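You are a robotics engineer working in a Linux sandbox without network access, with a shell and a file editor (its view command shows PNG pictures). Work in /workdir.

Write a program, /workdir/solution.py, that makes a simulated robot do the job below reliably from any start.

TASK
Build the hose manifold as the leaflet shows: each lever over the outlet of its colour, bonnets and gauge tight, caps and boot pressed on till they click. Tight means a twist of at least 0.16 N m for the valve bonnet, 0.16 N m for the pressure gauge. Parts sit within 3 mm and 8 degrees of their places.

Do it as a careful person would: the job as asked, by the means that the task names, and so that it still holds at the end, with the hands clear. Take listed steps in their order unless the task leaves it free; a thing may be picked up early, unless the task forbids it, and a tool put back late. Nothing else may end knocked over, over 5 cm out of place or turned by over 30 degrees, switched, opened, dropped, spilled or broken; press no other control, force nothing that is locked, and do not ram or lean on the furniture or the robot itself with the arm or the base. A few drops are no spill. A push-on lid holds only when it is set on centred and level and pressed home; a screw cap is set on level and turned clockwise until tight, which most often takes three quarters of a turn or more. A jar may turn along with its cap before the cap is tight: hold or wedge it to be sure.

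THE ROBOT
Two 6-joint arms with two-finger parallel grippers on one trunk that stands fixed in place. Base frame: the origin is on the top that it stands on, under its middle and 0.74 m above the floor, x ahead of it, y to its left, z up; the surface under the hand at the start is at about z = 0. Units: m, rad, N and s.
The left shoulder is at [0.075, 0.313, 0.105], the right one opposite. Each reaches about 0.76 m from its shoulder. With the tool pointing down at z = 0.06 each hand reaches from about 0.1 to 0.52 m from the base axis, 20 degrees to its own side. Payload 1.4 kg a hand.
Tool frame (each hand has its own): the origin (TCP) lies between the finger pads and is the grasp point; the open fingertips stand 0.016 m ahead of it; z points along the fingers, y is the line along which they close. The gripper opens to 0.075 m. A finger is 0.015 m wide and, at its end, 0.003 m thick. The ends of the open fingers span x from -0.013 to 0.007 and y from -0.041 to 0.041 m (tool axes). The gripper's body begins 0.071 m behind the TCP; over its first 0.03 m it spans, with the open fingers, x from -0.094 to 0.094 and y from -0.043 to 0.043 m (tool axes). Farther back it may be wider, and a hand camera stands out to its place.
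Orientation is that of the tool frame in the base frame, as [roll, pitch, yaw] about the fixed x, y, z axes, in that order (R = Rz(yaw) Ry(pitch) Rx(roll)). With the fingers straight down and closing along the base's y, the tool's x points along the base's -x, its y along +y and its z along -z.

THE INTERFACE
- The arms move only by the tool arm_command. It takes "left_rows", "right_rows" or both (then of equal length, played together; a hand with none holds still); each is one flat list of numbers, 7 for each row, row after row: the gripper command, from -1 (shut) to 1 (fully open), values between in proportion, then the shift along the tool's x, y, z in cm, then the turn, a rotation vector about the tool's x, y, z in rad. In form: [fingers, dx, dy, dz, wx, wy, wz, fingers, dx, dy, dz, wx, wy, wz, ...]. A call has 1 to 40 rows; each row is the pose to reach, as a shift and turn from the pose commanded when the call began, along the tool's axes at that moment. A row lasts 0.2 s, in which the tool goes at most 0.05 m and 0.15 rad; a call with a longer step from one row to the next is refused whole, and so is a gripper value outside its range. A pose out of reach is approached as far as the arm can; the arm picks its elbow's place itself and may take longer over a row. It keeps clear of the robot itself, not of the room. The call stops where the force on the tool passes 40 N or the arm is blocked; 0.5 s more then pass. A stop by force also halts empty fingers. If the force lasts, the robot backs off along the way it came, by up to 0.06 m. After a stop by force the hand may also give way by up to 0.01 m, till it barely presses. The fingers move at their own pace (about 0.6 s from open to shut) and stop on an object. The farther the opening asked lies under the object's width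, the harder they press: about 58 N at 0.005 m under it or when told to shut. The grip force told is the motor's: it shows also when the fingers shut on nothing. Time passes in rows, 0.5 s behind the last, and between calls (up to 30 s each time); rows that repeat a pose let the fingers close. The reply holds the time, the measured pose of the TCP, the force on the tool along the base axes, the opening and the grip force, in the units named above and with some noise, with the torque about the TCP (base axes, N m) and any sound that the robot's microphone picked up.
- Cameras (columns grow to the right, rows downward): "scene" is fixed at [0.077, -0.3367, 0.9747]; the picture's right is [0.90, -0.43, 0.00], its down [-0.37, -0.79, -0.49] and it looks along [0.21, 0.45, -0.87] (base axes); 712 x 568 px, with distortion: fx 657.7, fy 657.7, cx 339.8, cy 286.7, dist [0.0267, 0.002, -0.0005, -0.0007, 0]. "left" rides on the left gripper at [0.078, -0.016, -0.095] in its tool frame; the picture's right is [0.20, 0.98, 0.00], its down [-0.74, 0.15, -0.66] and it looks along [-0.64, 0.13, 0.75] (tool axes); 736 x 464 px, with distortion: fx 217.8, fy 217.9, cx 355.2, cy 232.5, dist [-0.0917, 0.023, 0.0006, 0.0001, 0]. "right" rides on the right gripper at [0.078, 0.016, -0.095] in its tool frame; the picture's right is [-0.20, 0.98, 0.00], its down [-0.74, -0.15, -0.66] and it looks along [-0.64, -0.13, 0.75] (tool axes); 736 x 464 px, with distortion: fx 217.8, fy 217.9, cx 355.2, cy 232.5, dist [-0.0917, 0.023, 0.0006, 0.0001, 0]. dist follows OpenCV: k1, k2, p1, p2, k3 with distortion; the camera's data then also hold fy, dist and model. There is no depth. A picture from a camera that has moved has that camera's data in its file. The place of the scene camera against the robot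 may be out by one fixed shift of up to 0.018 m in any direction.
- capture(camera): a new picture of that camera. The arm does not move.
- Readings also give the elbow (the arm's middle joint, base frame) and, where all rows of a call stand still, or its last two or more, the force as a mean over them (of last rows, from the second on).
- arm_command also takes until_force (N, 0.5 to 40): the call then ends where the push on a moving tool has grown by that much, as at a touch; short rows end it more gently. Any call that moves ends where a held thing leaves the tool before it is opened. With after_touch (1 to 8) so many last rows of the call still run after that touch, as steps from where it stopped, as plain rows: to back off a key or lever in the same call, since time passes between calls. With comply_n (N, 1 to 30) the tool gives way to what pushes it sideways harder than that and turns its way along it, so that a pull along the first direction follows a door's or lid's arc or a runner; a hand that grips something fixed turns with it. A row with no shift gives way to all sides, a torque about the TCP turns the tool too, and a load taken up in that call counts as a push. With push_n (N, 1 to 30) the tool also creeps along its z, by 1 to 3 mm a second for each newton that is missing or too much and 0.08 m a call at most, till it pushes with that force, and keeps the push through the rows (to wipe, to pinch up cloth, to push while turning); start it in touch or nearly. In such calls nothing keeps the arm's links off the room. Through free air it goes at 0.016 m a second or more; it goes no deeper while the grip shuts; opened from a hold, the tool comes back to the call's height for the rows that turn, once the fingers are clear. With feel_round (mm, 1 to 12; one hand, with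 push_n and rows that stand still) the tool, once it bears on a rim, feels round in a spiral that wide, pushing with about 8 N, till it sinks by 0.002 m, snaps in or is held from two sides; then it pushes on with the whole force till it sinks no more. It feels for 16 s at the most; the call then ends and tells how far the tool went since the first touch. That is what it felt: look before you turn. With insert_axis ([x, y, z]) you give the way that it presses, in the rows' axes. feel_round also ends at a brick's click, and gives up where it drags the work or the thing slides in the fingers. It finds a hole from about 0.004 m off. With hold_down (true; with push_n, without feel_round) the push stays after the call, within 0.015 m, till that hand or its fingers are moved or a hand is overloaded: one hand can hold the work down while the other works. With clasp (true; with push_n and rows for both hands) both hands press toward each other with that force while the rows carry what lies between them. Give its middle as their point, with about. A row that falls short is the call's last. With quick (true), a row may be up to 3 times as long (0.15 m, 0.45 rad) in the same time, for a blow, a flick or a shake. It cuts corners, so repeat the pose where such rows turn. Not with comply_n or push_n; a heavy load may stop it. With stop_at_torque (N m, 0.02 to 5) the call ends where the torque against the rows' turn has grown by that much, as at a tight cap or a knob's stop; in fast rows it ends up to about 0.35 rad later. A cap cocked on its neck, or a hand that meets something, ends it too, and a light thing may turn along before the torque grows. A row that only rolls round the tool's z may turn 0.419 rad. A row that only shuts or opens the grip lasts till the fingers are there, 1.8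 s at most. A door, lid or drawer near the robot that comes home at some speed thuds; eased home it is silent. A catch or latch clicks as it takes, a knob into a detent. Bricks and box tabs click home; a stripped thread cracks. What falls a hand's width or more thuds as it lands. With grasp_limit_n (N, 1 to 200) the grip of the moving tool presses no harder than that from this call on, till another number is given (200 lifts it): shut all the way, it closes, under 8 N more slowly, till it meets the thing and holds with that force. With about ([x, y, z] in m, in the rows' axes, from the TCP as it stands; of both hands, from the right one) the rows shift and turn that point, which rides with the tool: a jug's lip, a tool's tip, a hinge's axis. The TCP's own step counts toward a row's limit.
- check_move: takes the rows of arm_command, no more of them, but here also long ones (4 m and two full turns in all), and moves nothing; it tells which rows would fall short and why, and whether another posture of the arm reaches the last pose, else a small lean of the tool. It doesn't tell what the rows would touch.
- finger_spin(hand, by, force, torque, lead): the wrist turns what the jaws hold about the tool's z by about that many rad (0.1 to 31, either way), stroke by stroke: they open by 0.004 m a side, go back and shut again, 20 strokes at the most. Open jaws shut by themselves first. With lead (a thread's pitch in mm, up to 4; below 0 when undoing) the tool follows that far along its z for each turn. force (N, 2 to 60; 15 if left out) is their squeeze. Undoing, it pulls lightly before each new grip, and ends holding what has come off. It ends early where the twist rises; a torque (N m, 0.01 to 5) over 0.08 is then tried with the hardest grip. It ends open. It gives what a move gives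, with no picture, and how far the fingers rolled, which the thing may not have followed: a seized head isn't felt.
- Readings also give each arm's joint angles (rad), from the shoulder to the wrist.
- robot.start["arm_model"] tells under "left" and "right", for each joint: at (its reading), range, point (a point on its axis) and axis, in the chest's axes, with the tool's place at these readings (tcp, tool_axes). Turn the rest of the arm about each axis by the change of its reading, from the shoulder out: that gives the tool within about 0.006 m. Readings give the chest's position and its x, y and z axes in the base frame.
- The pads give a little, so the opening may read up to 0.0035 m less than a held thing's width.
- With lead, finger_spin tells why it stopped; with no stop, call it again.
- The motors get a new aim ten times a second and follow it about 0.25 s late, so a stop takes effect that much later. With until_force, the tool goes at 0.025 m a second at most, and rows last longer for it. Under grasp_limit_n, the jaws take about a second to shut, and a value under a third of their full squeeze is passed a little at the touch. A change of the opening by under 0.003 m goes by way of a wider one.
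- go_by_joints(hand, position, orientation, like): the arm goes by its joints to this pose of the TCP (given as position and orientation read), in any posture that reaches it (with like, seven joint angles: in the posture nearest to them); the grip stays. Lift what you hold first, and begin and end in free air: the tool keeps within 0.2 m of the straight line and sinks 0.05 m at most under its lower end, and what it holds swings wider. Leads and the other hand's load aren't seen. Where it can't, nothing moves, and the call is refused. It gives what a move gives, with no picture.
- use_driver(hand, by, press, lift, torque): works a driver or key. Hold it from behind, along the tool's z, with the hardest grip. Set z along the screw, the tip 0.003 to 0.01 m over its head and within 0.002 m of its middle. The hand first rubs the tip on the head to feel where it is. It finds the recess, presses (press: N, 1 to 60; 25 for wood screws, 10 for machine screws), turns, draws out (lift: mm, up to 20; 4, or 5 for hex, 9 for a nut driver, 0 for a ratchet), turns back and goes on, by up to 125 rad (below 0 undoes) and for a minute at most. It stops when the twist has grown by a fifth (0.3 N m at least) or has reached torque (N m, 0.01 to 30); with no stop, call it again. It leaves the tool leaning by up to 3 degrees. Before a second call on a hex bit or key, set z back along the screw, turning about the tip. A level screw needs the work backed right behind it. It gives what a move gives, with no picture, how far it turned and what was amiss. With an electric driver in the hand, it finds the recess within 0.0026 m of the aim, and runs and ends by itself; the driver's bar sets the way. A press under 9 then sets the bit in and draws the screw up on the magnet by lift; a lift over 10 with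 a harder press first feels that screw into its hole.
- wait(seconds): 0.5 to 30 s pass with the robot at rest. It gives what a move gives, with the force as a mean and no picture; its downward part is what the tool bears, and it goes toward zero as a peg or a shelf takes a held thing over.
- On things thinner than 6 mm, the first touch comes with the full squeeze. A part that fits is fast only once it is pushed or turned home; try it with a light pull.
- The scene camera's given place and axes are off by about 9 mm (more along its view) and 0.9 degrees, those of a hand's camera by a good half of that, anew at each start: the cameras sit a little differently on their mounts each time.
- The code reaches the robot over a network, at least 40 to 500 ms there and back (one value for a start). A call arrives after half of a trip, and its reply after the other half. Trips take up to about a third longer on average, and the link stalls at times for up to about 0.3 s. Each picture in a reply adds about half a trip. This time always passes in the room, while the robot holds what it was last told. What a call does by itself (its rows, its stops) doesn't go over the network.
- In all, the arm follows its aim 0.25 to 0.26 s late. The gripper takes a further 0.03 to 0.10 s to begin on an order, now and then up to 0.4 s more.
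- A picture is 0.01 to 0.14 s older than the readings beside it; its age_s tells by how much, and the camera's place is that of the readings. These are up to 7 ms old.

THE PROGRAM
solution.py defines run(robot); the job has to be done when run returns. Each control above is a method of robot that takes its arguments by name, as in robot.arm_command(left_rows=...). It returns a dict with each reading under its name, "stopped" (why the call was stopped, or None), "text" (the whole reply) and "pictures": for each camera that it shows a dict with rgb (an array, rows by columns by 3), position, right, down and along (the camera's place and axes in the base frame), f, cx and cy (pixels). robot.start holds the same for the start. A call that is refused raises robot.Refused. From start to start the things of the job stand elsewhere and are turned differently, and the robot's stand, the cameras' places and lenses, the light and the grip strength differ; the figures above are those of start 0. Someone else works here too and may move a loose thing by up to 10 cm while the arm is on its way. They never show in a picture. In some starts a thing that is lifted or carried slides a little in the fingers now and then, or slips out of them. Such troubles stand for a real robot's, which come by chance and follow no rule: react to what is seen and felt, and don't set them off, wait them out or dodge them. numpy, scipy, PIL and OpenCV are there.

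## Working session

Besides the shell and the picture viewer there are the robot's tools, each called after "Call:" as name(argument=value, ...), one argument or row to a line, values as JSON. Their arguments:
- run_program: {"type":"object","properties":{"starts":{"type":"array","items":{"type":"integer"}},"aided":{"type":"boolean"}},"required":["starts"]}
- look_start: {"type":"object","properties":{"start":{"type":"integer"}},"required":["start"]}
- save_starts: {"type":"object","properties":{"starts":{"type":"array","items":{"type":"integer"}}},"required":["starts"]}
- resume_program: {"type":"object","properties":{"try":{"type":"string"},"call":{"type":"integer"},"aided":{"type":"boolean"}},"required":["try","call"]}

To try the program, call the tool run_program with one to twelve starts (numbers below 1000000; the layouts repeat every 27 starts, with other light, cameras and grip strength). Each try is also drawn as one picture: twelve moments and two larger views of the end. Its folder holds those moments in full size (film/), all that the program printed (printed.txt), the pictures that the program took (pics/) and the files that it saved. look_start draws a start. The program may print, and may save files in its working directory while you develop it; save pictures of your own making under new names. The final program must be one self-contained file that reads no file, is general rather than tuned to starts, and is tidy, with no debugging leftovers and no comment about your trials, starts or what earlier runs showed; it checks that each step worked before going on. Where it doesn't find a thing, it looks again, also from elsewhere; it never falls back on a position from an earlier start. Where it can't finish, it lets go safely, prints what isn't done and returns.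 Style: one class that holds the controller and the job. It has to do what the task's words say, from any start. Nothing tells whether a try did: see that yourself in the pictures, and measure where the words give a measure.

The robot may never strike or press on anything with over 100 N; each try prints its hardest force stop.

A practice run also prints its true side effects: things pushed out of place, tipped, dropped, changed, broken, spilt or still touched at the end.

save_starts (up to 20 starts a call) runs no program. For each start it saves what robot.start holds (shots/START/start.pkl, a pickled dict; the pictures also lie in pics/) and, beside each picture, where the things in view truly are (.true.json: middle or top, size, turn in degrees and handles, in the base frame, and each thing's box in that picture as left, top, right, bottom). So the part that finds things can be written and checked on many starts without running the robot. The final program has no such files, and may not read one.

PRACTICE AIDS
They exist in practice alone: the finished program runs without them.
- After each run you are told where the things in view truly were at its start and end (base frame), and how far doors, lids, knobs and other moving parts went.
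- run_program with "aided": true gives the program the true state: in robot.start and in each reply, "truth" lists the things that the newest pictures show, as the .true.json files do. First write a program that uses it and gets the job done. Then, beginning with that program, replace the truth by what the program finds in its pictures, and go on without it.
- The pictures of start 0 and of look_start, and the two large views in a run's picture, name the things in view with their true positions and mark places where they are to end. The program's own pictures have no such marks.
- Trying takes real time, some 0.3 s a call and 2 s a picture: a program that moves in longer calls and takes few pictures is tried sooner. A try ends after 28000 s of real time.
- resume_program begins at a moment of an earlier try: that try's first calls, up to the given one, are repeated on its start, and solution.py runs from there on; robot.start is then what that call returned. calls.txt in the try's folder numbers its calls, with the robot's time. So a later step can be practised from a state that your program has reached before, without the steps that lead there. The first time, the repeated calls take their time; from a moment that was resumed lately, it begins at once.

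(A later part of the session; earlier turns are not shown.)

```bash
cd /workdir; cat src/d_see.py
```

```text
    # ---------------------------------------------------------------- seeing

    def camera_at(self, arm, q, errors):
        return self.tip(arm, q, errors) @ arm.mount @ nudge(errors[6:12])

    def look(self, arm):
        picture = self.robot.capture(camera=arm.name)["pictures"][arm.name]
        arm.q = self.blend(arm, camera_pose(picture) @ inv(arm.mount), arm.q, 0.004)
        image = cv2.GaussianBlur(np.asarray(picture["rgb"], np.float32), (0, 0), 0.6)
        view = Record(arm=arm, q=arm.q, pose=self.camera_at(arm, arm.q, arm.errors), image=image,
                      focal=np.array([picture["f"], picture["fy"]]), centre=np.array([picture["cx"], picture["cy"]]),
                      distortion=picture["dist"], varied=None)
        shown = np.zeros(image.shape[:2], np.uint8)
        shown[3:350, 3:-3] = 1
        for side in (1, -1):
            finger = [(x, side * (arm.width / 2 + y), z) for x, y, z in FINGER * MM]
            pixels = to_pixels(view, carry(inv(arm.mount @ nudge(arm.errors[6:12])), finger))
            hull = cv2.convexHull(np.round(pixels).astype(np.int32))
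            cv2.fillConvexPoly(shown, hull, 0)
            cv2.polylines(shown, [hull], True, 0, 4 if arm.errors.any() else 16)
        view.open = shown > 0
        if arm.grey is None:
            arm.grey = self.table_colour(view)
        view.colours = colours_of(image, arm.grey)
        return view

    def table_colour(self, view):
        spots = np.stack(np.meshgrid(np.arange(0.15, 0.56, 0.01), np.arange(-0.2, 0.6, 0.01), [0]), -1).reshape(-1, 3)
        spots = spots[carry(inv(view.pose), spots)[:, 2] > 0.1]
        pixels = project(view, spots)
        colours = value_at(view.image, pixels[value_at(view.open, pixels)])
        colours = colours[(colours.max(1) < 245) & (colours.min(1) > 40)]
        return np.median(colours / colours.mean(1, keepdims=True), axis=0)

    def spot(self, view, slack, near=None):
        """The things that a picture shows; slack is how far the camera's height may be off."""
        found = [self.sight(view, thing.kind, thing.frame, slack, search) for thing in self.things for search in (6, 16)
                 if near is not None and norm(thing.middle - near) < 0.01]
        patches = [(kind, main_solid(kind)) for kind in SHAPES] + [("gauge", GAUGE_STEM)]
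        for colour in {main.colour for _, main in patches}:
            mask = ((view.colours == colour) & view.open).astype(np.uint8)
            for contour in cv2.findContours(mask, cv2.RETR_EXTERNAL, cv2.CHAIN_APPROX_NONE)[0]:
                hull = cv2.convexHull(contour)
                if cv2.contourArea(hull) >= 25:
                    found += [self.sight(view, kind, frame, slack) for kind, main in patches if main.colour == colour
                              for frame in self.guesses(view, kind, main, hull, near)]
        kept = []
        for sighting in sorted(filter(None, found), key=lambda s: -s.score):
            if all(norm(sighting.pixel - other.pixel) * sighting.distance / view.focal[0] > 0.014 for other in kept):
                kept.append(sighting)
        return kept

    def guesses(self, view, kind, main, hull, near):
        """The ways in which a thing could rest so that its solid main shows as this patch of colour."""
        moments, eye, is_stem = cv2.moments(hull), view.pose[:3, 3], main is not main_solid(kind)
        pixel = np.array([moments["m10"], moments["m01"]]) / moments["m00"]
        for rest, headings in rests(kind)[is_stem:None if kind in self.unsteady else 1]:
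            middle = carry(rest, middle_of(kind, main))
            place = on_level(view, pixel, middle[2])[0]
            if norm(place - eye) > 0.58 or (near is not None and norm((place - near)[:2]) > 0.15):
                continue
            if "lever" in kind:
                patch = cv2.moments((on_level(view, hull[:, 0], middle[2])[:, :2] / MM).astype(np.float32))
                place = np.array([patch["m10"] / patch["m00"] * MM, patch["m01"] / patch["m00"] * MM, middle[2]])
                headings = np.arctan2(2 * patch["mu11"], patch["mu20"] - patch["mu02"]) / 2 + np.array([0, np.pi])
            ranked = []
            for heading in headings:
                frame = upright(place, heading) @ pose(-middle) @ rest
                if main.colour == WHITE and frame[:3, 2] @ unit(eye - place) < 0.2:
                    continue
                shape = placed([Record(**{**vars(main), "edges": "T" if main.colour == WHITE else "TB"})], frame)
                model = cv2.convexHull(project(view, edges_of(shape, eye, 0.005)[0]).astype(np.float32))
                common, area = cv2.intersectConvexConvex(model, hull.astype(np.float32))[0], cv2.contourArea(model)
                overlap = common / (area + moments["m00"] - common)
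                if overlap < 0.2 and "lever" not in kind:
                    break
                if overlap > 0.5:
                    ranked.append((edge_score(view, SHAPES[kind], frame) if is_stem else overlap, frame))
            yield from (frame for _, frame in sorted(ranked, key=lambda r: -r[0])[:2])

    def sight(self, view, kind, frame, slack, search=0):
        """Fits one thing near frame; None if it isn't there. For a thing that is expected within
        search pixels, a clear outline is enough."""
        solids = lying_shape(kind, frame)
        turns = 0.2 if abs(frame[2, 2]) < 0.95 or not solids[0].round else 0
        frame, edges = fit(view, solids, frame, [0.01, 0.01, slack, 3 * slack, 3 * slack, turns], search or 3,
                           pivot=middle_of(kind))
        if kind == "plug" and turns and edges > 0.35:  # only its stem tells which way it lies
            frame = max(frame, frame @ END_FOR_END, key=lambda way: edge_score(view, PLUG_STEM, way))
            edges *= edge_score(view, PLUG_STEM, frame) > 0.4
        colour, shown = colour_match(view, solids, frame) if edges > 0.35 else (0, 0)
        if search and edges > 0.45:
            colour = max(colour, 0.7)
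        if colour < 0.35 or shown < 0.7:
            return None
        middle = carry(frame, middle_of(kind))
        return Record(kind=kind, view=view, frame=frame, pixel=project(view, middle), jacobian=None,
                      score=edges * min(colour + 0.2, 1), distance=norm(middle - view.pose[:3, 3]))

    def resting_frame(self, sighting, table=0.0):
        """Where a sighted thing rests, given that it rests on the table at that height."""
        kind, frame = sighting.kind, sighting.frame
        rest = min((rest for rest, _ in rests(kind)), key=lambda r: abs(r[2, 2] - frame[2, 2]))
        middle = carry(rest, middle_of(kind))
        heading = bearing((frame @ inv(rest))[:3, 0])
        return upright(on_level(sighting.view, sighting.pixel, middle[2] + table)[0], heading) @ pose(-middle) @ rest

    def gather(self, sightings, gate):
        """Groups sightings into things."""
        things = []
        for sighting in sorted(sightings, key=lambda s: s.distance / s.score):
            frame = self.resting_frame(sighting)
            middle = carry(frame, middle_of(sighting.kind))
            same = [t for t in things if t.kind == sighting.kind and abs(t.middle[2] - middle[2]) < 1e-3
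                    and all(s.view is not sighting.view for s in t.sightings)]
            thing = min(same, key=lambda t: norm(t.middle - middle), default=None)
            if thing and norm(thing.middle - middle) < gate * (sighting.distance / 0.3) ** 1.5:
                thing.sightings.append(sighting)
            else:
                things.append(Record(kind=sighting.kind, frame=frame, middle=middle, sightings=[sighting]))
        return things

    def fingertip_pixels(self, views):
        """Where the tips of the open fingers show; they are what stays dark in all pictures."""
        light = np.percentile([view.image.mean(2) for view in views], 70, axis=0).astype(np.float32)
        arm, tips = views[0].arm, []
        for x, y in np.round(to_pixels(views[0], carry(inv(arm.mount), OPEN_TIPS))).astype(int):
            patch = cv2.resize(light[y - 28:y + 36, x - 28:x + 28], None, fx=4, fy=4, interpolation=cv2.INTER_CUBIC)
            dark = patch < (np.percentile(patch, 5) + np.median(patch[:100])) / 2
            labels = cv2.connectedComponents(dark.astype(np.uint8))[1]
            rows, columns = np.nonzero(labels == np.bincount(labels[-1], labels[-1] > 0).argmax())
            tips.append([(columns[rows < rows.min() + 10].mean() - 1.5) / 4 + x - 28, rows.min() / 4 - 0.5 + y - 28])
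        return np.array(tips)

    def measures(self, view, points):
        """Where points, given in the camera's frame, show in the picture, and how far off they are."""
        return np.c_[to_pixels(view, points), norm(points, axis=1)]

    def calibrate(self, marks, tolerance, rounds=3):
        """Finds the errors of the joints and camera mounts that make all sightings and touches agree."""
        marks = [mark for mark in marks if len(mark.sightings) > 1]
        size, changes = 2 * (ERRORS + len(marks)), 1e-5 * np.eye(ERRORS)
        for _ in range(rounds):
            normal, pull = np.eye(size) * 10, np.zeros(size)

            def add(columns, jacobian, miss, weight):
                normal[np.ix_(columns, columns)] += jacobian.T * weight @ jacobian
                pull[columns] += jacobian.T * weight @ miss

            for index, mark in enumerate(marks):
                for s in mark.sightings:
                    expected = self.measures(s.view, carry(inv(s.view.pose), mark.middle[None]))[0]
                    if s.jacobian is None:
                        points = [carry(v, mark.middle) for v in self.varied(s.view)]
                        points += [carry(inv(s.view.pose), mark.middle + 1e-5 * e) for e in np.eye(3)[:2]]
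                        s.jacobian = (self.measures(s.view, np.array(points)) - expected).T / 1e-5
                    columns = np.r_[np.arange(ERRORS) + ERRORS * (s.view.arm is self.right),
                                    2 * (ERRORS + index) + np.arange(2)]
                    noise = np.r_[[np.hypot(0.6, 0.12 / s.distance)] * 2, 0.1 * s.distance ** 2 if s.distance < 0.21 else 1]
                    miss = np.r_[s.pixel, s.distance] - expected
                    add(columns, s.jacobian, miss, (s.score / noise) ** 2 / (1 + (norm(miss / noise) / tolerance) ** 2))
            for index, arm in enumerate(self.arms):
                view, columns = next(v for v in self.shots if v.arm is arm), np.arange(ERRORS) + ERRORS * index
                tips = [to_pixels(view, carry(inv(arm.mount @ nudge(arm.errors[6:12] + 1e-5 * e)), OPEN_TIPS)).ravel()
                        for e in np.eye(7)[:, 1:]]
                add(columns[6:12], (np.array(tips[1:]) - tips[0]).T / 1e-5, arm.tip_pixels.ravel() - tips[0], 3.0)
                add(columns, np.diag(1 / ERROR_SIZES), -arm.errors / ERROR_SIZES, 1.0)
                for touch in arm.touches:
                    height = self.tip_height(arm, touch.q)
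                    if touch.slope is None:
                        touch.slope = np.array([[self.tip_height(arm, touch.q, arm.errors + e) - height for e in changes]]) / 1e-5
                    add(columns, touch.slope, np.array([-height]), 1 / (0.0005 ** 2 + (height / 6) ** 2))
            step = np.linalg.solve(normal, pull)
            for index, arm in enumerate(self.arms):
                arm.errors = arm.errors + step[ERRORS * index:ERRORS * (index + 1)]
            for mark, shift in zip(marks, step[2 * ERRORS:].reshape(-1, 2)):
                mark.middle, mark.frame = mark.middle + [*shift, 0], moved(mark.frame, [*shift, 0])
            for view in self.shots:
                view.pose = self.camera_at(view.arm, view.q, view.arm.errors)

    def varied(self, view):
        """The base frame as the camera sees it, with each error of the arm changed a little."""
        if view.varied is None or view.varied[0] is not view.pose:
            view.varied = view.pose, [inv(self.camera_at(view.arm, view.q, view.arm.errors + 1e-5 * e)) for e in np.eye(ERRORS)]
        return view.varied[1]

    def map_table(self, views):
        """Calibrates the arms from these pictures and lists the things in them, the surest first."""
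        self.shots += views
        sightings = [s for view in views for s in self.spot(view, 0.012) if s.score > 0.45]
        for gate, tolerance, distance in ((0.03, 12, 0.36), (0.02, 5, 0.45), (0.01, 2.5, 0.6)):
            self.calibrate(self.gather([s for s in sightings if s.distance < distance], gate), tolerance)
        sightings = [s for view in views for s in self.spot(view, 0.002) if s.score > 0.4]
        things = self.gather(sightings, 0.006)
        self.calibrate(things, 1.5)
        for thing in things:
            thing.support = sum(s.score ** 2 for s in thing.sightings)
        return things

    def lies_free(self, sighting):
        """Whether this can be a loose thing, rather than a piece of the manifold or a drawing on the leaflet."""
        eye, fixtures = sighting.view.pose[:3, 3], self.fixtures()
        middle = carry(self.resting_frame(sighting), middle_of(sighting.kind))[None]
        return (sighting.kind not in ("seat", "port") and cast(fixtures, eye, middle - eye)[0][0] > 1
                and clearance(fixtures, middle)[0] > 0)

    def update_map(self, view, near=None):
        """Enters what a new picture shows lying about; returns those things."""
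        shown = []
        for sighting in self.spot(view, 0.004, near):
            if sighting.score < 0.4 or not self.lies_free(sighting):
                continue
            frame = self.resting_frame(sighting)
            middle = carry(frame, middle_of(sighting.kind))
            same = [t for t in self.things if t.kind == sighting.kind and norm(t.middle - middle) < 0.02
                    and abs(t.frame[2, 2] - frame[2, 2]) < 0.1 and all(t is not other for other in shown)]
            thing = max(same, key=lambda t: t.support, default=None)
            if thing is None:
                thing = self.enter_thing(sighting.kind, frame, 0)
            if all(sighting.distance / sighting.score < s.distance / s.score for s in thing.sightings):
                thing.frame = moved(frame, thing.middle - middle)
            thing.sightings.append(sighting)
            thing.support += sighting.score ** 2
            shown.append(thing)
        view.image = view.colours = view.open = None
        self.shots.append(view)
        for tolerance in (5, 1.5):
            self.calibrate(self.marks, tolerance, rounds=1)
        return shown

    def enter_thing(self, kind, frame, support):
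        thing = Record(kind=kind, frame=frame, middle=carry(frame, middle_of(kind)), sightings=[], support=support)
        self.things.append(thing)
        self.marks.append(thing)
        return thing
```

```bash
cd /workdir; sed -n 1,400p src/e_job.py
```

```text
    # ---------------------------------------------------------------- the survey

    def tour(self, arm, aside=0):
        """Takes pictures of the arm's side of the table, from lookouts that are turned aside by some degrees."""
        for index, (heading, reach, height, tilt, roll) in enumerate(LOOKOUTS[arm.name]):
            heading = rad(heading + arm.side * aside)
            goal = hand_pose(arm.base + polar(heading, reach) + UP * height, heading, rad(tilt), rad(roll + aside))
            if index:
                self.follow(arm, self.joint_path(arm, self.swing(arm, self.tip(arm), goal)))
            else:
                self.fly(arm, goal, WIDEST)
            yield self.look(arm)

    def survey(self):
        """Calibrates the arms, and finds the manifold and the parts."""
        self.park(self.left)
        self.park(self.right)
        views = []
        for arm in (self.right, self.left):
            views += self.tour(arm)
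            arm.tip_pixels = self.fingertip_pixels([view for view in views if view.arm is arm])
        self.marks = self.map_table(views)
        self.find_body(views)
        self.find_leaflet(views)
        for thing in self.marks:
            thing.support = sum(s.score ** 2 for s in thing.sightings if self.lies_free(s))
        for thing in sorted(self.marks, key=lambda t: -t.support):
            if thing.support > 0.45 and all(norm((thing.middle - other.middle)[:2]) > 0.022 for other in self.things):
                self.things.append(thing)
        for view in views:
            view.image = view.colours = view.open = None
        self.say("errors", *[a.errors[k:k + 6] for a in self.arms for k in (0, 6)]) #D
        self.say("body", self.body[:3, 3], np.degrees(bearing(self.body[:3, 0])), [v.name for v in self.valves]) #D
        self.say("things", " | ".join(k + " " + " ".join("%.1f%s" % (t.support, "L" * int(t.frame[2, 2] < .9)) for t in self.things if t.kind == k) for k in SHAPES)) #D

    def find_body(self, views):
        """Finds the manifold from its seats and port, and reads the colours of its outlets."""
        places = np.array([(0, PITCH, 0), (0, 0, 0), (0, -PITCH, 0), PORT])
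        kinds = ("seat", "seat", "seat", "port")

        def matches(body):
            return [(place, t) for place, kind in zip(places, kinds) for t in self.marks
                    if t.kind == kind and norm((carry(body, place) - t.middle)[:2]) < 0.007]

        marks = [t for t in self.marks if t.kind in kinds]
        bodies = [upright(one.middle * [1, 1, 0], bearing(other.middle - one.middle) - bearing(places[j] - places[i]))
                  @ pose(-places[i]) for one, other in permutations(marks, 2) for i, j in permutations(range(4), 2)
                  if (one.kind, other.kind) == (kinds[i], kinds[j])]
        found = max(map(matches, bodies), key=lambda pairs: sum(t.support ** 0.5 for _, t in pairs), default=[])
        if len(found) < 3:
            raise Trouble("the manifold is not in sight")
        model, seen = np.array([p for p, _ in found]), np.array([t.middle * [1, 1, 0] for _, t in found])
        one, other = model - model.mean(0), seen - seen.mean(0)
        self.body = upright(seen.mean(0), np.arctan2(np.cross(one, other)[:, 2].sum(), (one * other).sum())) @ pose(-model.mean(0))
        band = np.array([(x, 22 * np.sin(a), 30 + 22 * np.cos(a)) for x in (-49, -45, -41) for a in (-0.6, 0, 0.6)]) * MM
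        names, votes = ("green", "yellow", "blue"), np.zeros((3, 3))
        for view, (index, place) in product(views, enumerate(places[:3])):
            points = carry(self.body, place + band)
            if unit(carry(inv(view.pose), points))[:, 2].min() > 0.55:
                pixels = project(view, points)
                colours = value_at(view.colours, pixels)[value_at(view.open, pixels)]
                votes[index] += [(colours == colour).sum() for colour in (GREEN, BRASS, BLUE)]
        self.say("votes", votes.tolist()) #D
        order = max(permutations(range(3)), key=lambda order: votes[range(3), order].sum())
        *self.valves, self.port = (Record(name=name, frame=self.body @ pose(place), solids=SHAPES[kind], done=[],
                                          heading=0.0)
                                   for name, place, kind in zip([*(names[i] for i in order), "port"], places, kinds))

    def find_leaflet(self, views):
        """Finds the foot of the leaflet behind the manifold, which shows as a straight step from grey to white."""
        ahead, aside = self.body[0, 3] + np.arange(0.08, 0.3, 0.002), self.body[1, 3] + np.arange(-0.45, 0.45, 0.005)
        spots = np.stack(np.meshgrid(ahead, aside, [0], indexing="ij"), -1).reshape(-1, 3)
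        total = count = 0
        for view in views:
            pixels, eye = project(view, spots), view.pose[:3, 3]
            shows = value_at(view.open, pixels) & (unit(carry(inv(view.pose), spots))[:, 2] > 0.45)
            shows = (shows & (cast(self.fixtures(), eye, spots - eye)[0] > 1)).reshape(len(ahead), -1)
            light = np.log(value_at(view.image, pixels).mean(1) + 1).reshape(len(ahead), -1)
            both = shows[6:] & shows[:-6]
            total, count = total + both * np.clip(light[6:] - light[:-6], -0.25, 0.25), count + both
        width = round(2 * LEAFLET[0].half[1] / 0.005)
        steps = cv2.blur(total / np.maximum(count, 1), (width, 3), borderType=cv2.BORDER_CONSTANT)
        row, column = np.unravel_index(steps.argmax(), steps.shape)
        self.say("leaflet", np.array([ahead[row + 3], aside[column]]), "%.2f" % steps.max()) #D
        self.leaflet = placed(LEAFLET, pose((ahead[row + 3], aside[column], 0)))

    def fixtures(self):
        stations = [s for station in (*self.valves, self.port) for s in placed(station.solids, station.frame)]
        return placed(BODY, self.body) + stations + self.leaflet

    def obstacles(self, arm, near, but=None, reach=0.17):
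        """The solids round a place that an arm has to keep clear of. What seems to lie in the thing but is that thing."""
        things = [placed(SHAPES[thing.kind], thing.frame) for thing in without(self.things, but) if thing.support > 0.45]
        solids = [s for thing in things if not but or clearance(thing, but.middle[None])[0] > 0.007 for s in thing]
        solids += self.fixtures() + ROBOT + placed(ARM_BASE, pose(without(self.arms, arm)[0].base))
        return [s for s in solids if norm((s.frame[:3, 3] - near)[:2]) < reach + norm(s.half)]

    def obstacles_round(self, station):
        foot = station.frame[:3, 3]
        return [s for s in self.obstacles(self.left, foot) if norm((s.frame[:3, 3] - foot)[:2]) > 0.03]

    # ---------------------------------------------------------------- planning

    def room_for(self, arm, hand, opening, obstacles, rise=0.012):
        """How much room the hand has in a pose. It counts as little when the arm is nearly stretched or the wrist is
        near its stop, since the hand then steers badly.

        It is below zero if the hand can't get there, or can't rise from there."""
        finger = FINGER_POINTS + [0, opening / 2, 0]
        local = np.vstack([finger, finger * [1, -1, 1], PALM_POINTS])
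        points = carry(hand, local)
        room = min(clearance(obstacles, points).min(), points[local[:, 2] < -0.05, 2].min() + 0.004)
        outward = (hand[:3, 3] - arm.base) * [1, 1, 0]
        for back in np.arange(0, norm(outward) - SWING_REACH[1], 0.05):
            room = min(room, clearance(self.leaflet, points + UP * 0.1 - unit(outward) * back).min())
        q = self.joints_for(arm, hand) if room > 0 else None
        q = None if q is None else self.joints_for(arm, moved(hand, UP * rise), q)
        return -1 if q is None else min(room, 0.035 * (q[2] - ELBOW_STRAIGHT) ** 2, 0.1 * (arm.limits[1, 3] - q[3]))

    def room_by_robot(self, arm, hand):
        """How far the hand can stray from a pose near one of the arms' bases before the robot would meet itself."""
        if all(norm((hand[:3, 3] - a.base)[:2]) > 0.19 and norm(((hand @ arm.mount)[:3, 3] - a.base)[:2]) > 0.11 for a in self.arms):
            return 1.0
        try:
            path = self.route(arm, hand)
            path = path[::-(len(path) // 18 + 1)][::-1]
            rooms = [-1] * len(path)
            for room, stray in ((-1, 0.003), (0.003, 0.009)):
                for angle, height in product(rad([45, 135, 225, 315]), (0.018, -stray / 2)):
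                    path += self.joint_path(arm, [moved(hand, polar(angle, stray) + UP * height)])
                    rooms.append(room)
            answer = self.robot.check_move(**self.rows_for(arm, path))["text"]
        except (Trouble, self.robot.Refused):
            return -1
        short = re.search(r"fall short: row (\d+)", answer)
        self.say("      check", len(path), answer[:90]) #D
        return rooms[int(short[1]) - 1] if short else 0.009

    def opening_for(self, kind):
        return min(PARTS[kind].width + 0.022, WIDEST)

    def holding(self, in_hand, foot, heading):
        """The hand's pose that holds a thing upright with its foot there."""
        return upright(foot, heading) @ inv(in_hand)

    def mounting_room(self, kind, in_hand, station, heading):
        part, obstacles = PARTS[kind], self.obstacles_round(station)
        low = max(part.home, 0.075 - part.grip)
        hands = [self.holding(in_hand, station.frame[:3, 3] + UP * low, heading - twist)
                 for twist in {0, FIRST_TWIST * bool(part.turns)}]
        return min(self.room_for(self.left, hand, self.opening_for(kind), obstacles, top_of(station.solids) + 0.007 - low)
                   for hand in hands)

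    def mounting_heading(self, kind, in_hand, station):
        """Which way a part, held like this, should point as it is mounted, and the hand's room then."""
        inward = bearing(self.left.base - station.frame[:3, 3]) + FIRST_TWIST / 2 * bool(PARTS[kind].turns)
        ways = []
        for heading in [station.heading] if "lever" in kind else inward + rad([0, 12, -12, 24, -24, 36, -36]):
            ways.append((heading, self.mounting_room(kind, in_hand, station, heading)))
            if ways[-1][1] > AMPLE_ROOM:
                break
        return max(ways, key=lambda way: way[1])

    def lever_heading(self, kind, valve):
        """The way nearest to its outlet in which a lever can be set on."""
        outlet, inward = bearing(-self.body[:3, 0]), bearing(self.left.base - valve.frame[:3, 3])
        in_hand = inv(hand_pose(UP * 0.003, np.pi, rad(28)))
        for room, heading in product((AMPLE_ROOM, LEAST_ROOM), outlet + np.sign(wrap(inward - outlet)) * rad(np.arange(0, 66, 8))):
            if abs(wrap(heading - inward)) < rad(62) and self.mounting_room(kind, in_hand, valve, heading) > room:
                return heading
        raise DeadEnd(f"the {valve.name} valve is out of reach")

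    def grasps(self, thing):
        """The ways of gripping a thing. Each costs the more, the more awkward it is and the more it is like one
        that was tried there in vain."""
        kind, lean = thing.kind, thing.frame[:3, 2]
        for arm in self.arms:
            outward, reach = bearing(thing.middle - arm.base), norm((thing.middle - arm.base)[:2])
            if reach > 0.78 or arm.side * outward < rad(-125) or on_edge(kind, thing.frame):
                continue
            tried = [g for g in self.tried if g.arm is arm and norm(g.thing.middle - thing.middle) < 0.03]
            if "lever" in kind:
                heading = bearing(thing.frame[:3, 0])
                ways = [(heading + np.pi, 0, 0)] + [(heading + flip + rad(skew), rad(skew), 0.055)
                                                   for flip in (0, np.pi) for skew in range(-48, 49, 12)]
            elif abs(lean[2]) < 0.95:
                ways = [(bearing(lean) + flip, 0, 0) for flip in (0, np.pi)]
            else:
                ways = [(outward + rad(offset), 0, 0) for offset in range(-105, 106, 15)]
            lowest = -50 if lean[2] < 0.95 else -20 if reach < 0.17 else 7
            for (yaw, skew, along), tilt in product(ways, range(lowest, 70 if reach > 0.5 else 53, 3)):
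                grasp = Record(thing=thing, arm=arm, yaw=yaw, tilt=rad(tilt), skew=skew, along=along,
                               opening=min(self.opening_for(kind) + 0.03 * abs(skew), WIDEST))
                in_hand = tilt + np.degrees(np.arctan2(lean @ polar(yaw), lean[2]))
                grasp.direct = arm is self.left and not along and 0 <= in_hand <= 31
                grasp.cost = (abs((in_hand if grasp.direct else tilt) - PARTS[kind].tilt) + 0.4 * abs(np.degrees(skew))
                              + 0.12 * abs(np.degrees(wrap(yaw - outward))) + RELAY_COST * (not grasp.direct) + 15 * (reach < 0.17)
                              + sum(12 for g in tried if abs(wrap(g.yaw - yaw)) < rad(20) and abs(g.tilt - rad(tilt)) < rad(7)))
                yield grasp

    def grasp_poses(self, grasp, frame):
        """The hand's pose for a grasp of a thing at frame, and that thing's pose in the shut hand."""
        kind, height = grasp.thing.kind, PARTS[grasp.thing.kind].grip
        above = (height == 0) * 0.009 * abs(np.sin(grasp.tilt)) - 0.005 * norm(frame[:2, 2])
        beyond = polar(grasp.yaw, (0.004 if height else 0.008) * np.sin(grasp.tilt) * (abs(frame[2, 2]) > 0.95))
        hand = hand_pose(carry(frame, (grasp.along, 0, height)) + UP * above + beyond, grasp.yaw, grasp.tilt)
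        if "lever" in kind:
            heading = grasp.yaw + np.round((bearing(frame[:3, 0]) - grasp.yaw) / np.pi) * np.pi
            return hand, inv(hand) @ upright(carry(frame, (grasp.along, 0, 0)), heading) @ pose((-grasp.along, 0, 0))
        across = unit(np.cross(-hand[:3, 1], frame[:3, 2]))
        return hand, inv(hand) @ pose(frame[:3, 3], np.c_[across, np.cross(frame[:3, 2], across), frame[:3, 2]])

    def plan(self, things, station):
        """The best grasp by which one of the things can be mounted, or put down in a better place."""
        obstacles = {(id(t), arm.name): self.obstacles(arm, t.middle, but=t) for t, arm in product(things, self.arms)}
        best, headings = None, {}
        for grasp in sorted((grasp for thing in things for grasp in self.grasps(thing)), key=lambda grasp: grasp.cost):
            if best and grasp.cost > best.cost:
                break
            arm, thing, (hand, in_hand) = grasp.arm, grasp.thing, self.grasp_poses(grasp, grasp.thing.frame)
            room = self.room_for(arm, hand, grasp.opening, obstacles[id(thing), arm.name])
            if room < 0.001:
                continue
            key = id(thing), grasp.tilt
            if grasp.direct and key not in headings:
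                headings[key] = self.mounting_heading(thing.kind, in_hand, station)
            if grasp.direct and headings[key][1] > LEAST_ROOM:
                heading, cost = headings[key][0], grasp.cost + 4000 * max(AMPLE_ROOM - headings[key][1], 0)
            else:
                heading, cost = None, grasp.cost + 2 * RELAY_COST * grasp.direct
                hands = [stance @ inv(in_hand) for stance in stances(thing.kind, thing.frame)]
                over_table = max(palm_height(h) if h[2, 2] < max(hand[2, 2] + 0.01, -0.66) else -1 for h in hands)
                if over_table < 0:
                    continue
                room = min(room, over_table + 0.004)
            if not best or cost + tightness(room) < best.cost:
                room = min(room, self.room_by_robot(arm, hand))
            if room >= 0.001 and (not best or cost + tightness(room) < best.cost):
                best = Record(**{**vars(grasp), "cost": cost + tightness(room), "room": room, "heading": heading})
        return best

    def free_place(self, arm):
        """The pose in which to put the held thing down, so that the left hand can take it well; else as it lay."""
        kind, in_hand = arm.held.kind, arm.held.frame
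        spots = np.array([(x, y, 0.0) for x in np.arange(0.1, 0.5, 0.02) for y in np.arange(-0.14, 0.7, 0.02)])
        free = clearance(self.obstacles(arm, spots.mean(0), reach=1), spots)
        reach, own = (norm(spots - a.base, axis=1) for a in (self.left, arm))
        costs = 600 * np.maximum(0.075 - free, 0) + 60 * abs(reach - 0.33) + 150 * np.maximum(own - 0.38, 0)
        costs += 1000 * np.maximum(0.23 - np.minimum(reach, own), 0)
        facing = (self.left if "lever" in kind else arm).base
        ways = [stance for stance in stances(kind, arm.held.lay) if palm_height(stance @ inv(in_hand)) > -0.006]
        places = [(costs[i] + 0.1 * abs(offset) + 30 * (stance[2, 2] < 0.95),
                   upright(spots[i], bearing(facing - spots[i]) + rad(offset)) @ stance)
                  for i in np.argsort(costs)[:60] for offset in range(-180, 180, 15) for stance in ways]
        for _, frame in sorted(places, key=lambda place: place[0]):
            spot, hand = frame[:3, 3], moved(frame, UP * 0.006) @ inv(in_hand)
            obstacles, points = self.obstacles(arm, spot), edges_of(placed(SHAPES[kind], frame), spot + UP, 0.01)[0]
            if (clearance(obstacles, points).min() > 0.012 and self.room_for(arm, hand, self.opening_for(kind), obstacles) > 0.004
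                    and self.room_by_robot(arm, hand) > 0.004):
                if frame[2, 2] > 0.95:
                    return frame
                again = self.plan([Record(kind=kind, frame=frame, middle=carry(frame, middle_of(kind)))], self.station)
                if again and again.arm is self.left and again.room > 0.004:
                    return frame
        return arm.held.lay

    # ---------------------------------------------------------------- taking and putting down

    def fetch(self, kind, station):
        """Gets a part into the left hand, held so that it can be mounted; returns which way it should point then."""
        asides = [9, 18]
        for attempt in range(12):
            wanted = 1 if station is self.port or "lever" in kind else sum(kind not in v.done for v in self.valves)
            things = sorted((t for t in self.things if t.kind == kind), key=lambda t: -t.support)[:wanted]
            grasp = self.plan(things, station)
            awkward = grasp and attempt < 4 and (grasp.room < 0.0025 or grasp.tilt > rad(35) and not PARTS[kind].grip)
            if (grasp is None or awkward) and any(self.drag(*way) for way in product(things, self.arms)):
                continue
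            if grasp is None and not asides:
                raise DeadEnd(f"no {kind} is within reach")
            if grasp is None:
                self.search(kind, asides.pop(0))
            elif self.pick(grasp):
                if grasp.heading is not None:
                    return grasp.heading
                self.put_down(grasp.arm)
        raise Trouble(f"the {kind} could not be picked up")

    def search(self, kind, aside):
        """Looks over the table again, from other places, till a thing of a kind is well seen."""
        self.say("search", kind) #D
        self.things = [t for t in self.things if t.kind != kind]
        self.unsteady.add(kind)
        for arm in sorted(self.arms, key=lambda arm: arm.parked):
            for view in self.tour(arm, aside):
                if any(t.kind == kind and t.support > 1.2 for t in self.update_map(view)):
                    return

    def viewpoints(self, arm, thing, hand, opening):
        """Poses from which to look at a thing that the hand is bound for; the first is over the hand's pose there."""
        hover, lean = moved(hand, UP * 0.085), hand[:3, 2] * [1, 1, 0]
        back = moved(hover, -0.06 * lean)
        if norm(lean) > 0.42 and self.room_for(arm, back, opening, self.obstacles(arm, back[:3, 3], but=thing)) > 0.005:
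            yield back
        yield hover
        earlier = [self.tip(arm, s.view.q) for s in sorted(thing.sightings, key=lambda s: s.distance / s.score) if s.view.arm is arm]
        yield from [place for place in earlier if place[2, 3] > 0.13 and norm((place - hover)[:3, 3]) > 0.04][:1]
        outward, reach = bearing(thing.middle - arm.base), norm((thing.middle - arm.base)[:2])
        yield hand_pose(arm.base + polar(outward, np.clip(reach - 0.04, 0.18, 0.54)) + UP * TRAVEL_HEIGHT, outward, rad(8), rad(60))

    def find_below(self, arm, thing, hand, opening):
        """Brings the hand over its pose at a thing; whether the thing is seen to lie there still."""
        planned, axis, known = thing.frame, 0 if "lever" in thing.kind else 2, len(self.marks)
        for place in self.viewpoints(arm, thing, hand, opening):
            self.fly(arm, place, opening)
            seen = self.sees(self.look(arm), thing)
            if seen or any(t.kind == thing.kind and t.support > 0.45 for t in self.marks[known:]):
                break
            self.say("   not seen") #D
        if not seen:
            self.say("   gone") #D
            self.things = without(self.things, thing)
            return False
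        thing.frame = self.resting_frame(thing.sightings[-1])
        thing.middle = carry(thing.frame, middle_of(thing.kind))
        self.say("   look1", (thing.frame - planned)[:3, 3], "%.2f" % thing.sightings[-1].score) #D
        if norm((thing.frame - planned)[:3, 3]) > 0.012 or thing.frame[:3, axis] @ planned[:3, axis] < np.cos(rad(12)):
            return False
        if norm((place - hand)[:2, 3]) > 0.05:
            self.fly(arm, moved(hand, UP * 0.085))
        elif norm((place - hand)[:2, 3]) > 0.001:
            self.glide(arm, moved(hand, UP * 0.085), rest=0)
        return True

    def drag_way(self, thing, arm):
        """Hand poses that draw a far, flat thing nearer, or roll a lever off its edge; None if there are none.

        For a far thing the hand lies on its side, which lets it reach farther."""
        outward, obstacles = bearing(thing.middle - arm.base), self.obstacles(arm, thing.middle, but=thing)
        rim = edges_of(placed(SHAPES[thing.kind], thing.frame), thing.middle + UP, 0.01)[0]
        if on_edge(thing.kind, thing.frame):
            shifts = [side * 0.025 * thing.frame[:3, 2] for side in (1, -1)]
            gap, tilts, rolls = 0, np.arange(8, 60, 8), (0, 45, -45, 90, -90)
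        elif rim[:, 2].max() < 0.03 and 0.55 < norm(thing.middle - arm.base) < 0.8:
            shifts = [polar(outward + rad(aside), -length) for aside in range(-60, 61, 20) for length in (0.05, 0.09)]
            gap, tilts, rolls = 0.012, np.arange(40, 65, 4), (90, -90)
        else:
            return None
        top = thing.middle * [1, 1, 0] + UP * (rim[:, 2].max() + 0.002)

        def hands(shift, tilt, roll):
            return [hand_pose(top + shift * share, outward, tilt, roll) for share in np.linspace(0, 1, 4)]

        def merit(way):
            room = min(self.room_for(arm, hand, 0, obstacles) for hand in hands(*way))
            return min(room, 0.006) + 0.05 * (0.1 + way[0] @ polar(outward + np.pi) - 0.01 * way[1]) if room > 0.002 else -1

        shifts = [shift for shift in shifts if all(clearance(obstacles, rim + shift * share).min() > gap for share in (0.5, 1))]
        ways = sorted(((merit(way), hands(*way)) for way in product(shifts, rad(tilts), rad(rolls))), key=lambda way: -way[0])
        return next((way for merit, way in ways if merit > 0 and min(self.room_by_robot(arm, hand) for hand in way[::3]) > 0), None)

    def drag(self, thing, arm):
        """Moves a thing with the shut fingertips on its top; False if that can't be tried."""
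        way = self.drag_way(thing, arm)
        if way is None:
            return False
        shift, planned = (way[-1] - way[0])[:3, 3], thing.middle
        self.say("drag", thing.kind, arm.name, thing.middle, shift, way[0][:3, 2]) #D
        if self.find_below(arm, thing, way[0], 0.04):
            start = moved(way[0], thing.middle - planned + 0.004 * way[0][:3, 2] * [1, 1, 0] - self.dip_drift(arm, 0.008))
            self.glide(arm, start, opening=0, rest=2)
            self.steer(arm, start[:3, 3], 0.002, height_tolerance=0.003, tries=3)
            self.touch_down(arm)
            self.say("   on top", self.tip(arm)[:3, 3] - thing.middle * [1, 1, 0]) #D
            self.truth(thing.kind.split()[-1]) #D
            top, count = self.tip(arm), round(norm(shift) / 0.004)
            path = self.joint_path(arm, [moved(top, shift * (i + 1) / count) for i in range(count)])
            self.follow(arm, [q - 10 * self.jacobian(arm, q)[2] / STIFFNESS for q in [arm.q] * 2 + path])
            self.say("   dragged to", (self.tip(arm) - top)[:3, 3], self.reply[arm.name + "_wrist_force"]) #D
            if self.tip_height(arm) > 0.5 * main_solid(thing.kind).high - 0.002:
                self.things = without(self.things, thing)
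                self.enter_thing(thing.kind, moved(thing.frame, (self.tip(arm) - top)[:3, 3] * [1, 1, 0]), 10)
            self.rest(arm)
            self.glide(arm, moved(self.tip(arm), UP * 0.05))
        return True

    def pick(self, grasp):
        """Picks a thing up; False if it isn't where it was."""
        arm, thing, part = grasp.arm, grasp.thing, PARTS[grasp.thing.kind]
        self.say("pick", thing.kind, arm.name, thing.middle, "yaw %.0f tilt %.0f skew %.0f" % tuple(np.degrees([wrap(grasp.yaw - bearing(thing.middle - arm.base)), grasp.tilt, grasp.skew])), "room %.0f" % (1000 * grasp.room), "direct" if grasp.heading is not None else "relay") #D
        self.tried.append(grasp)
        for _ in range(2):
            planned = thing.frame
            if not self.find_below(arm, thing, self.grasp_poses(grasp, planned)[0], grasp.opening):
                return False
            frame = thing.frame
            if "lever" in thing.kind:
                grasp.yaw += wrap(bearing(frame[:3, 0]) - bearing(planned[:3, 0]))
            hand = self.grasp_poses(grasp, frame)[0]
```

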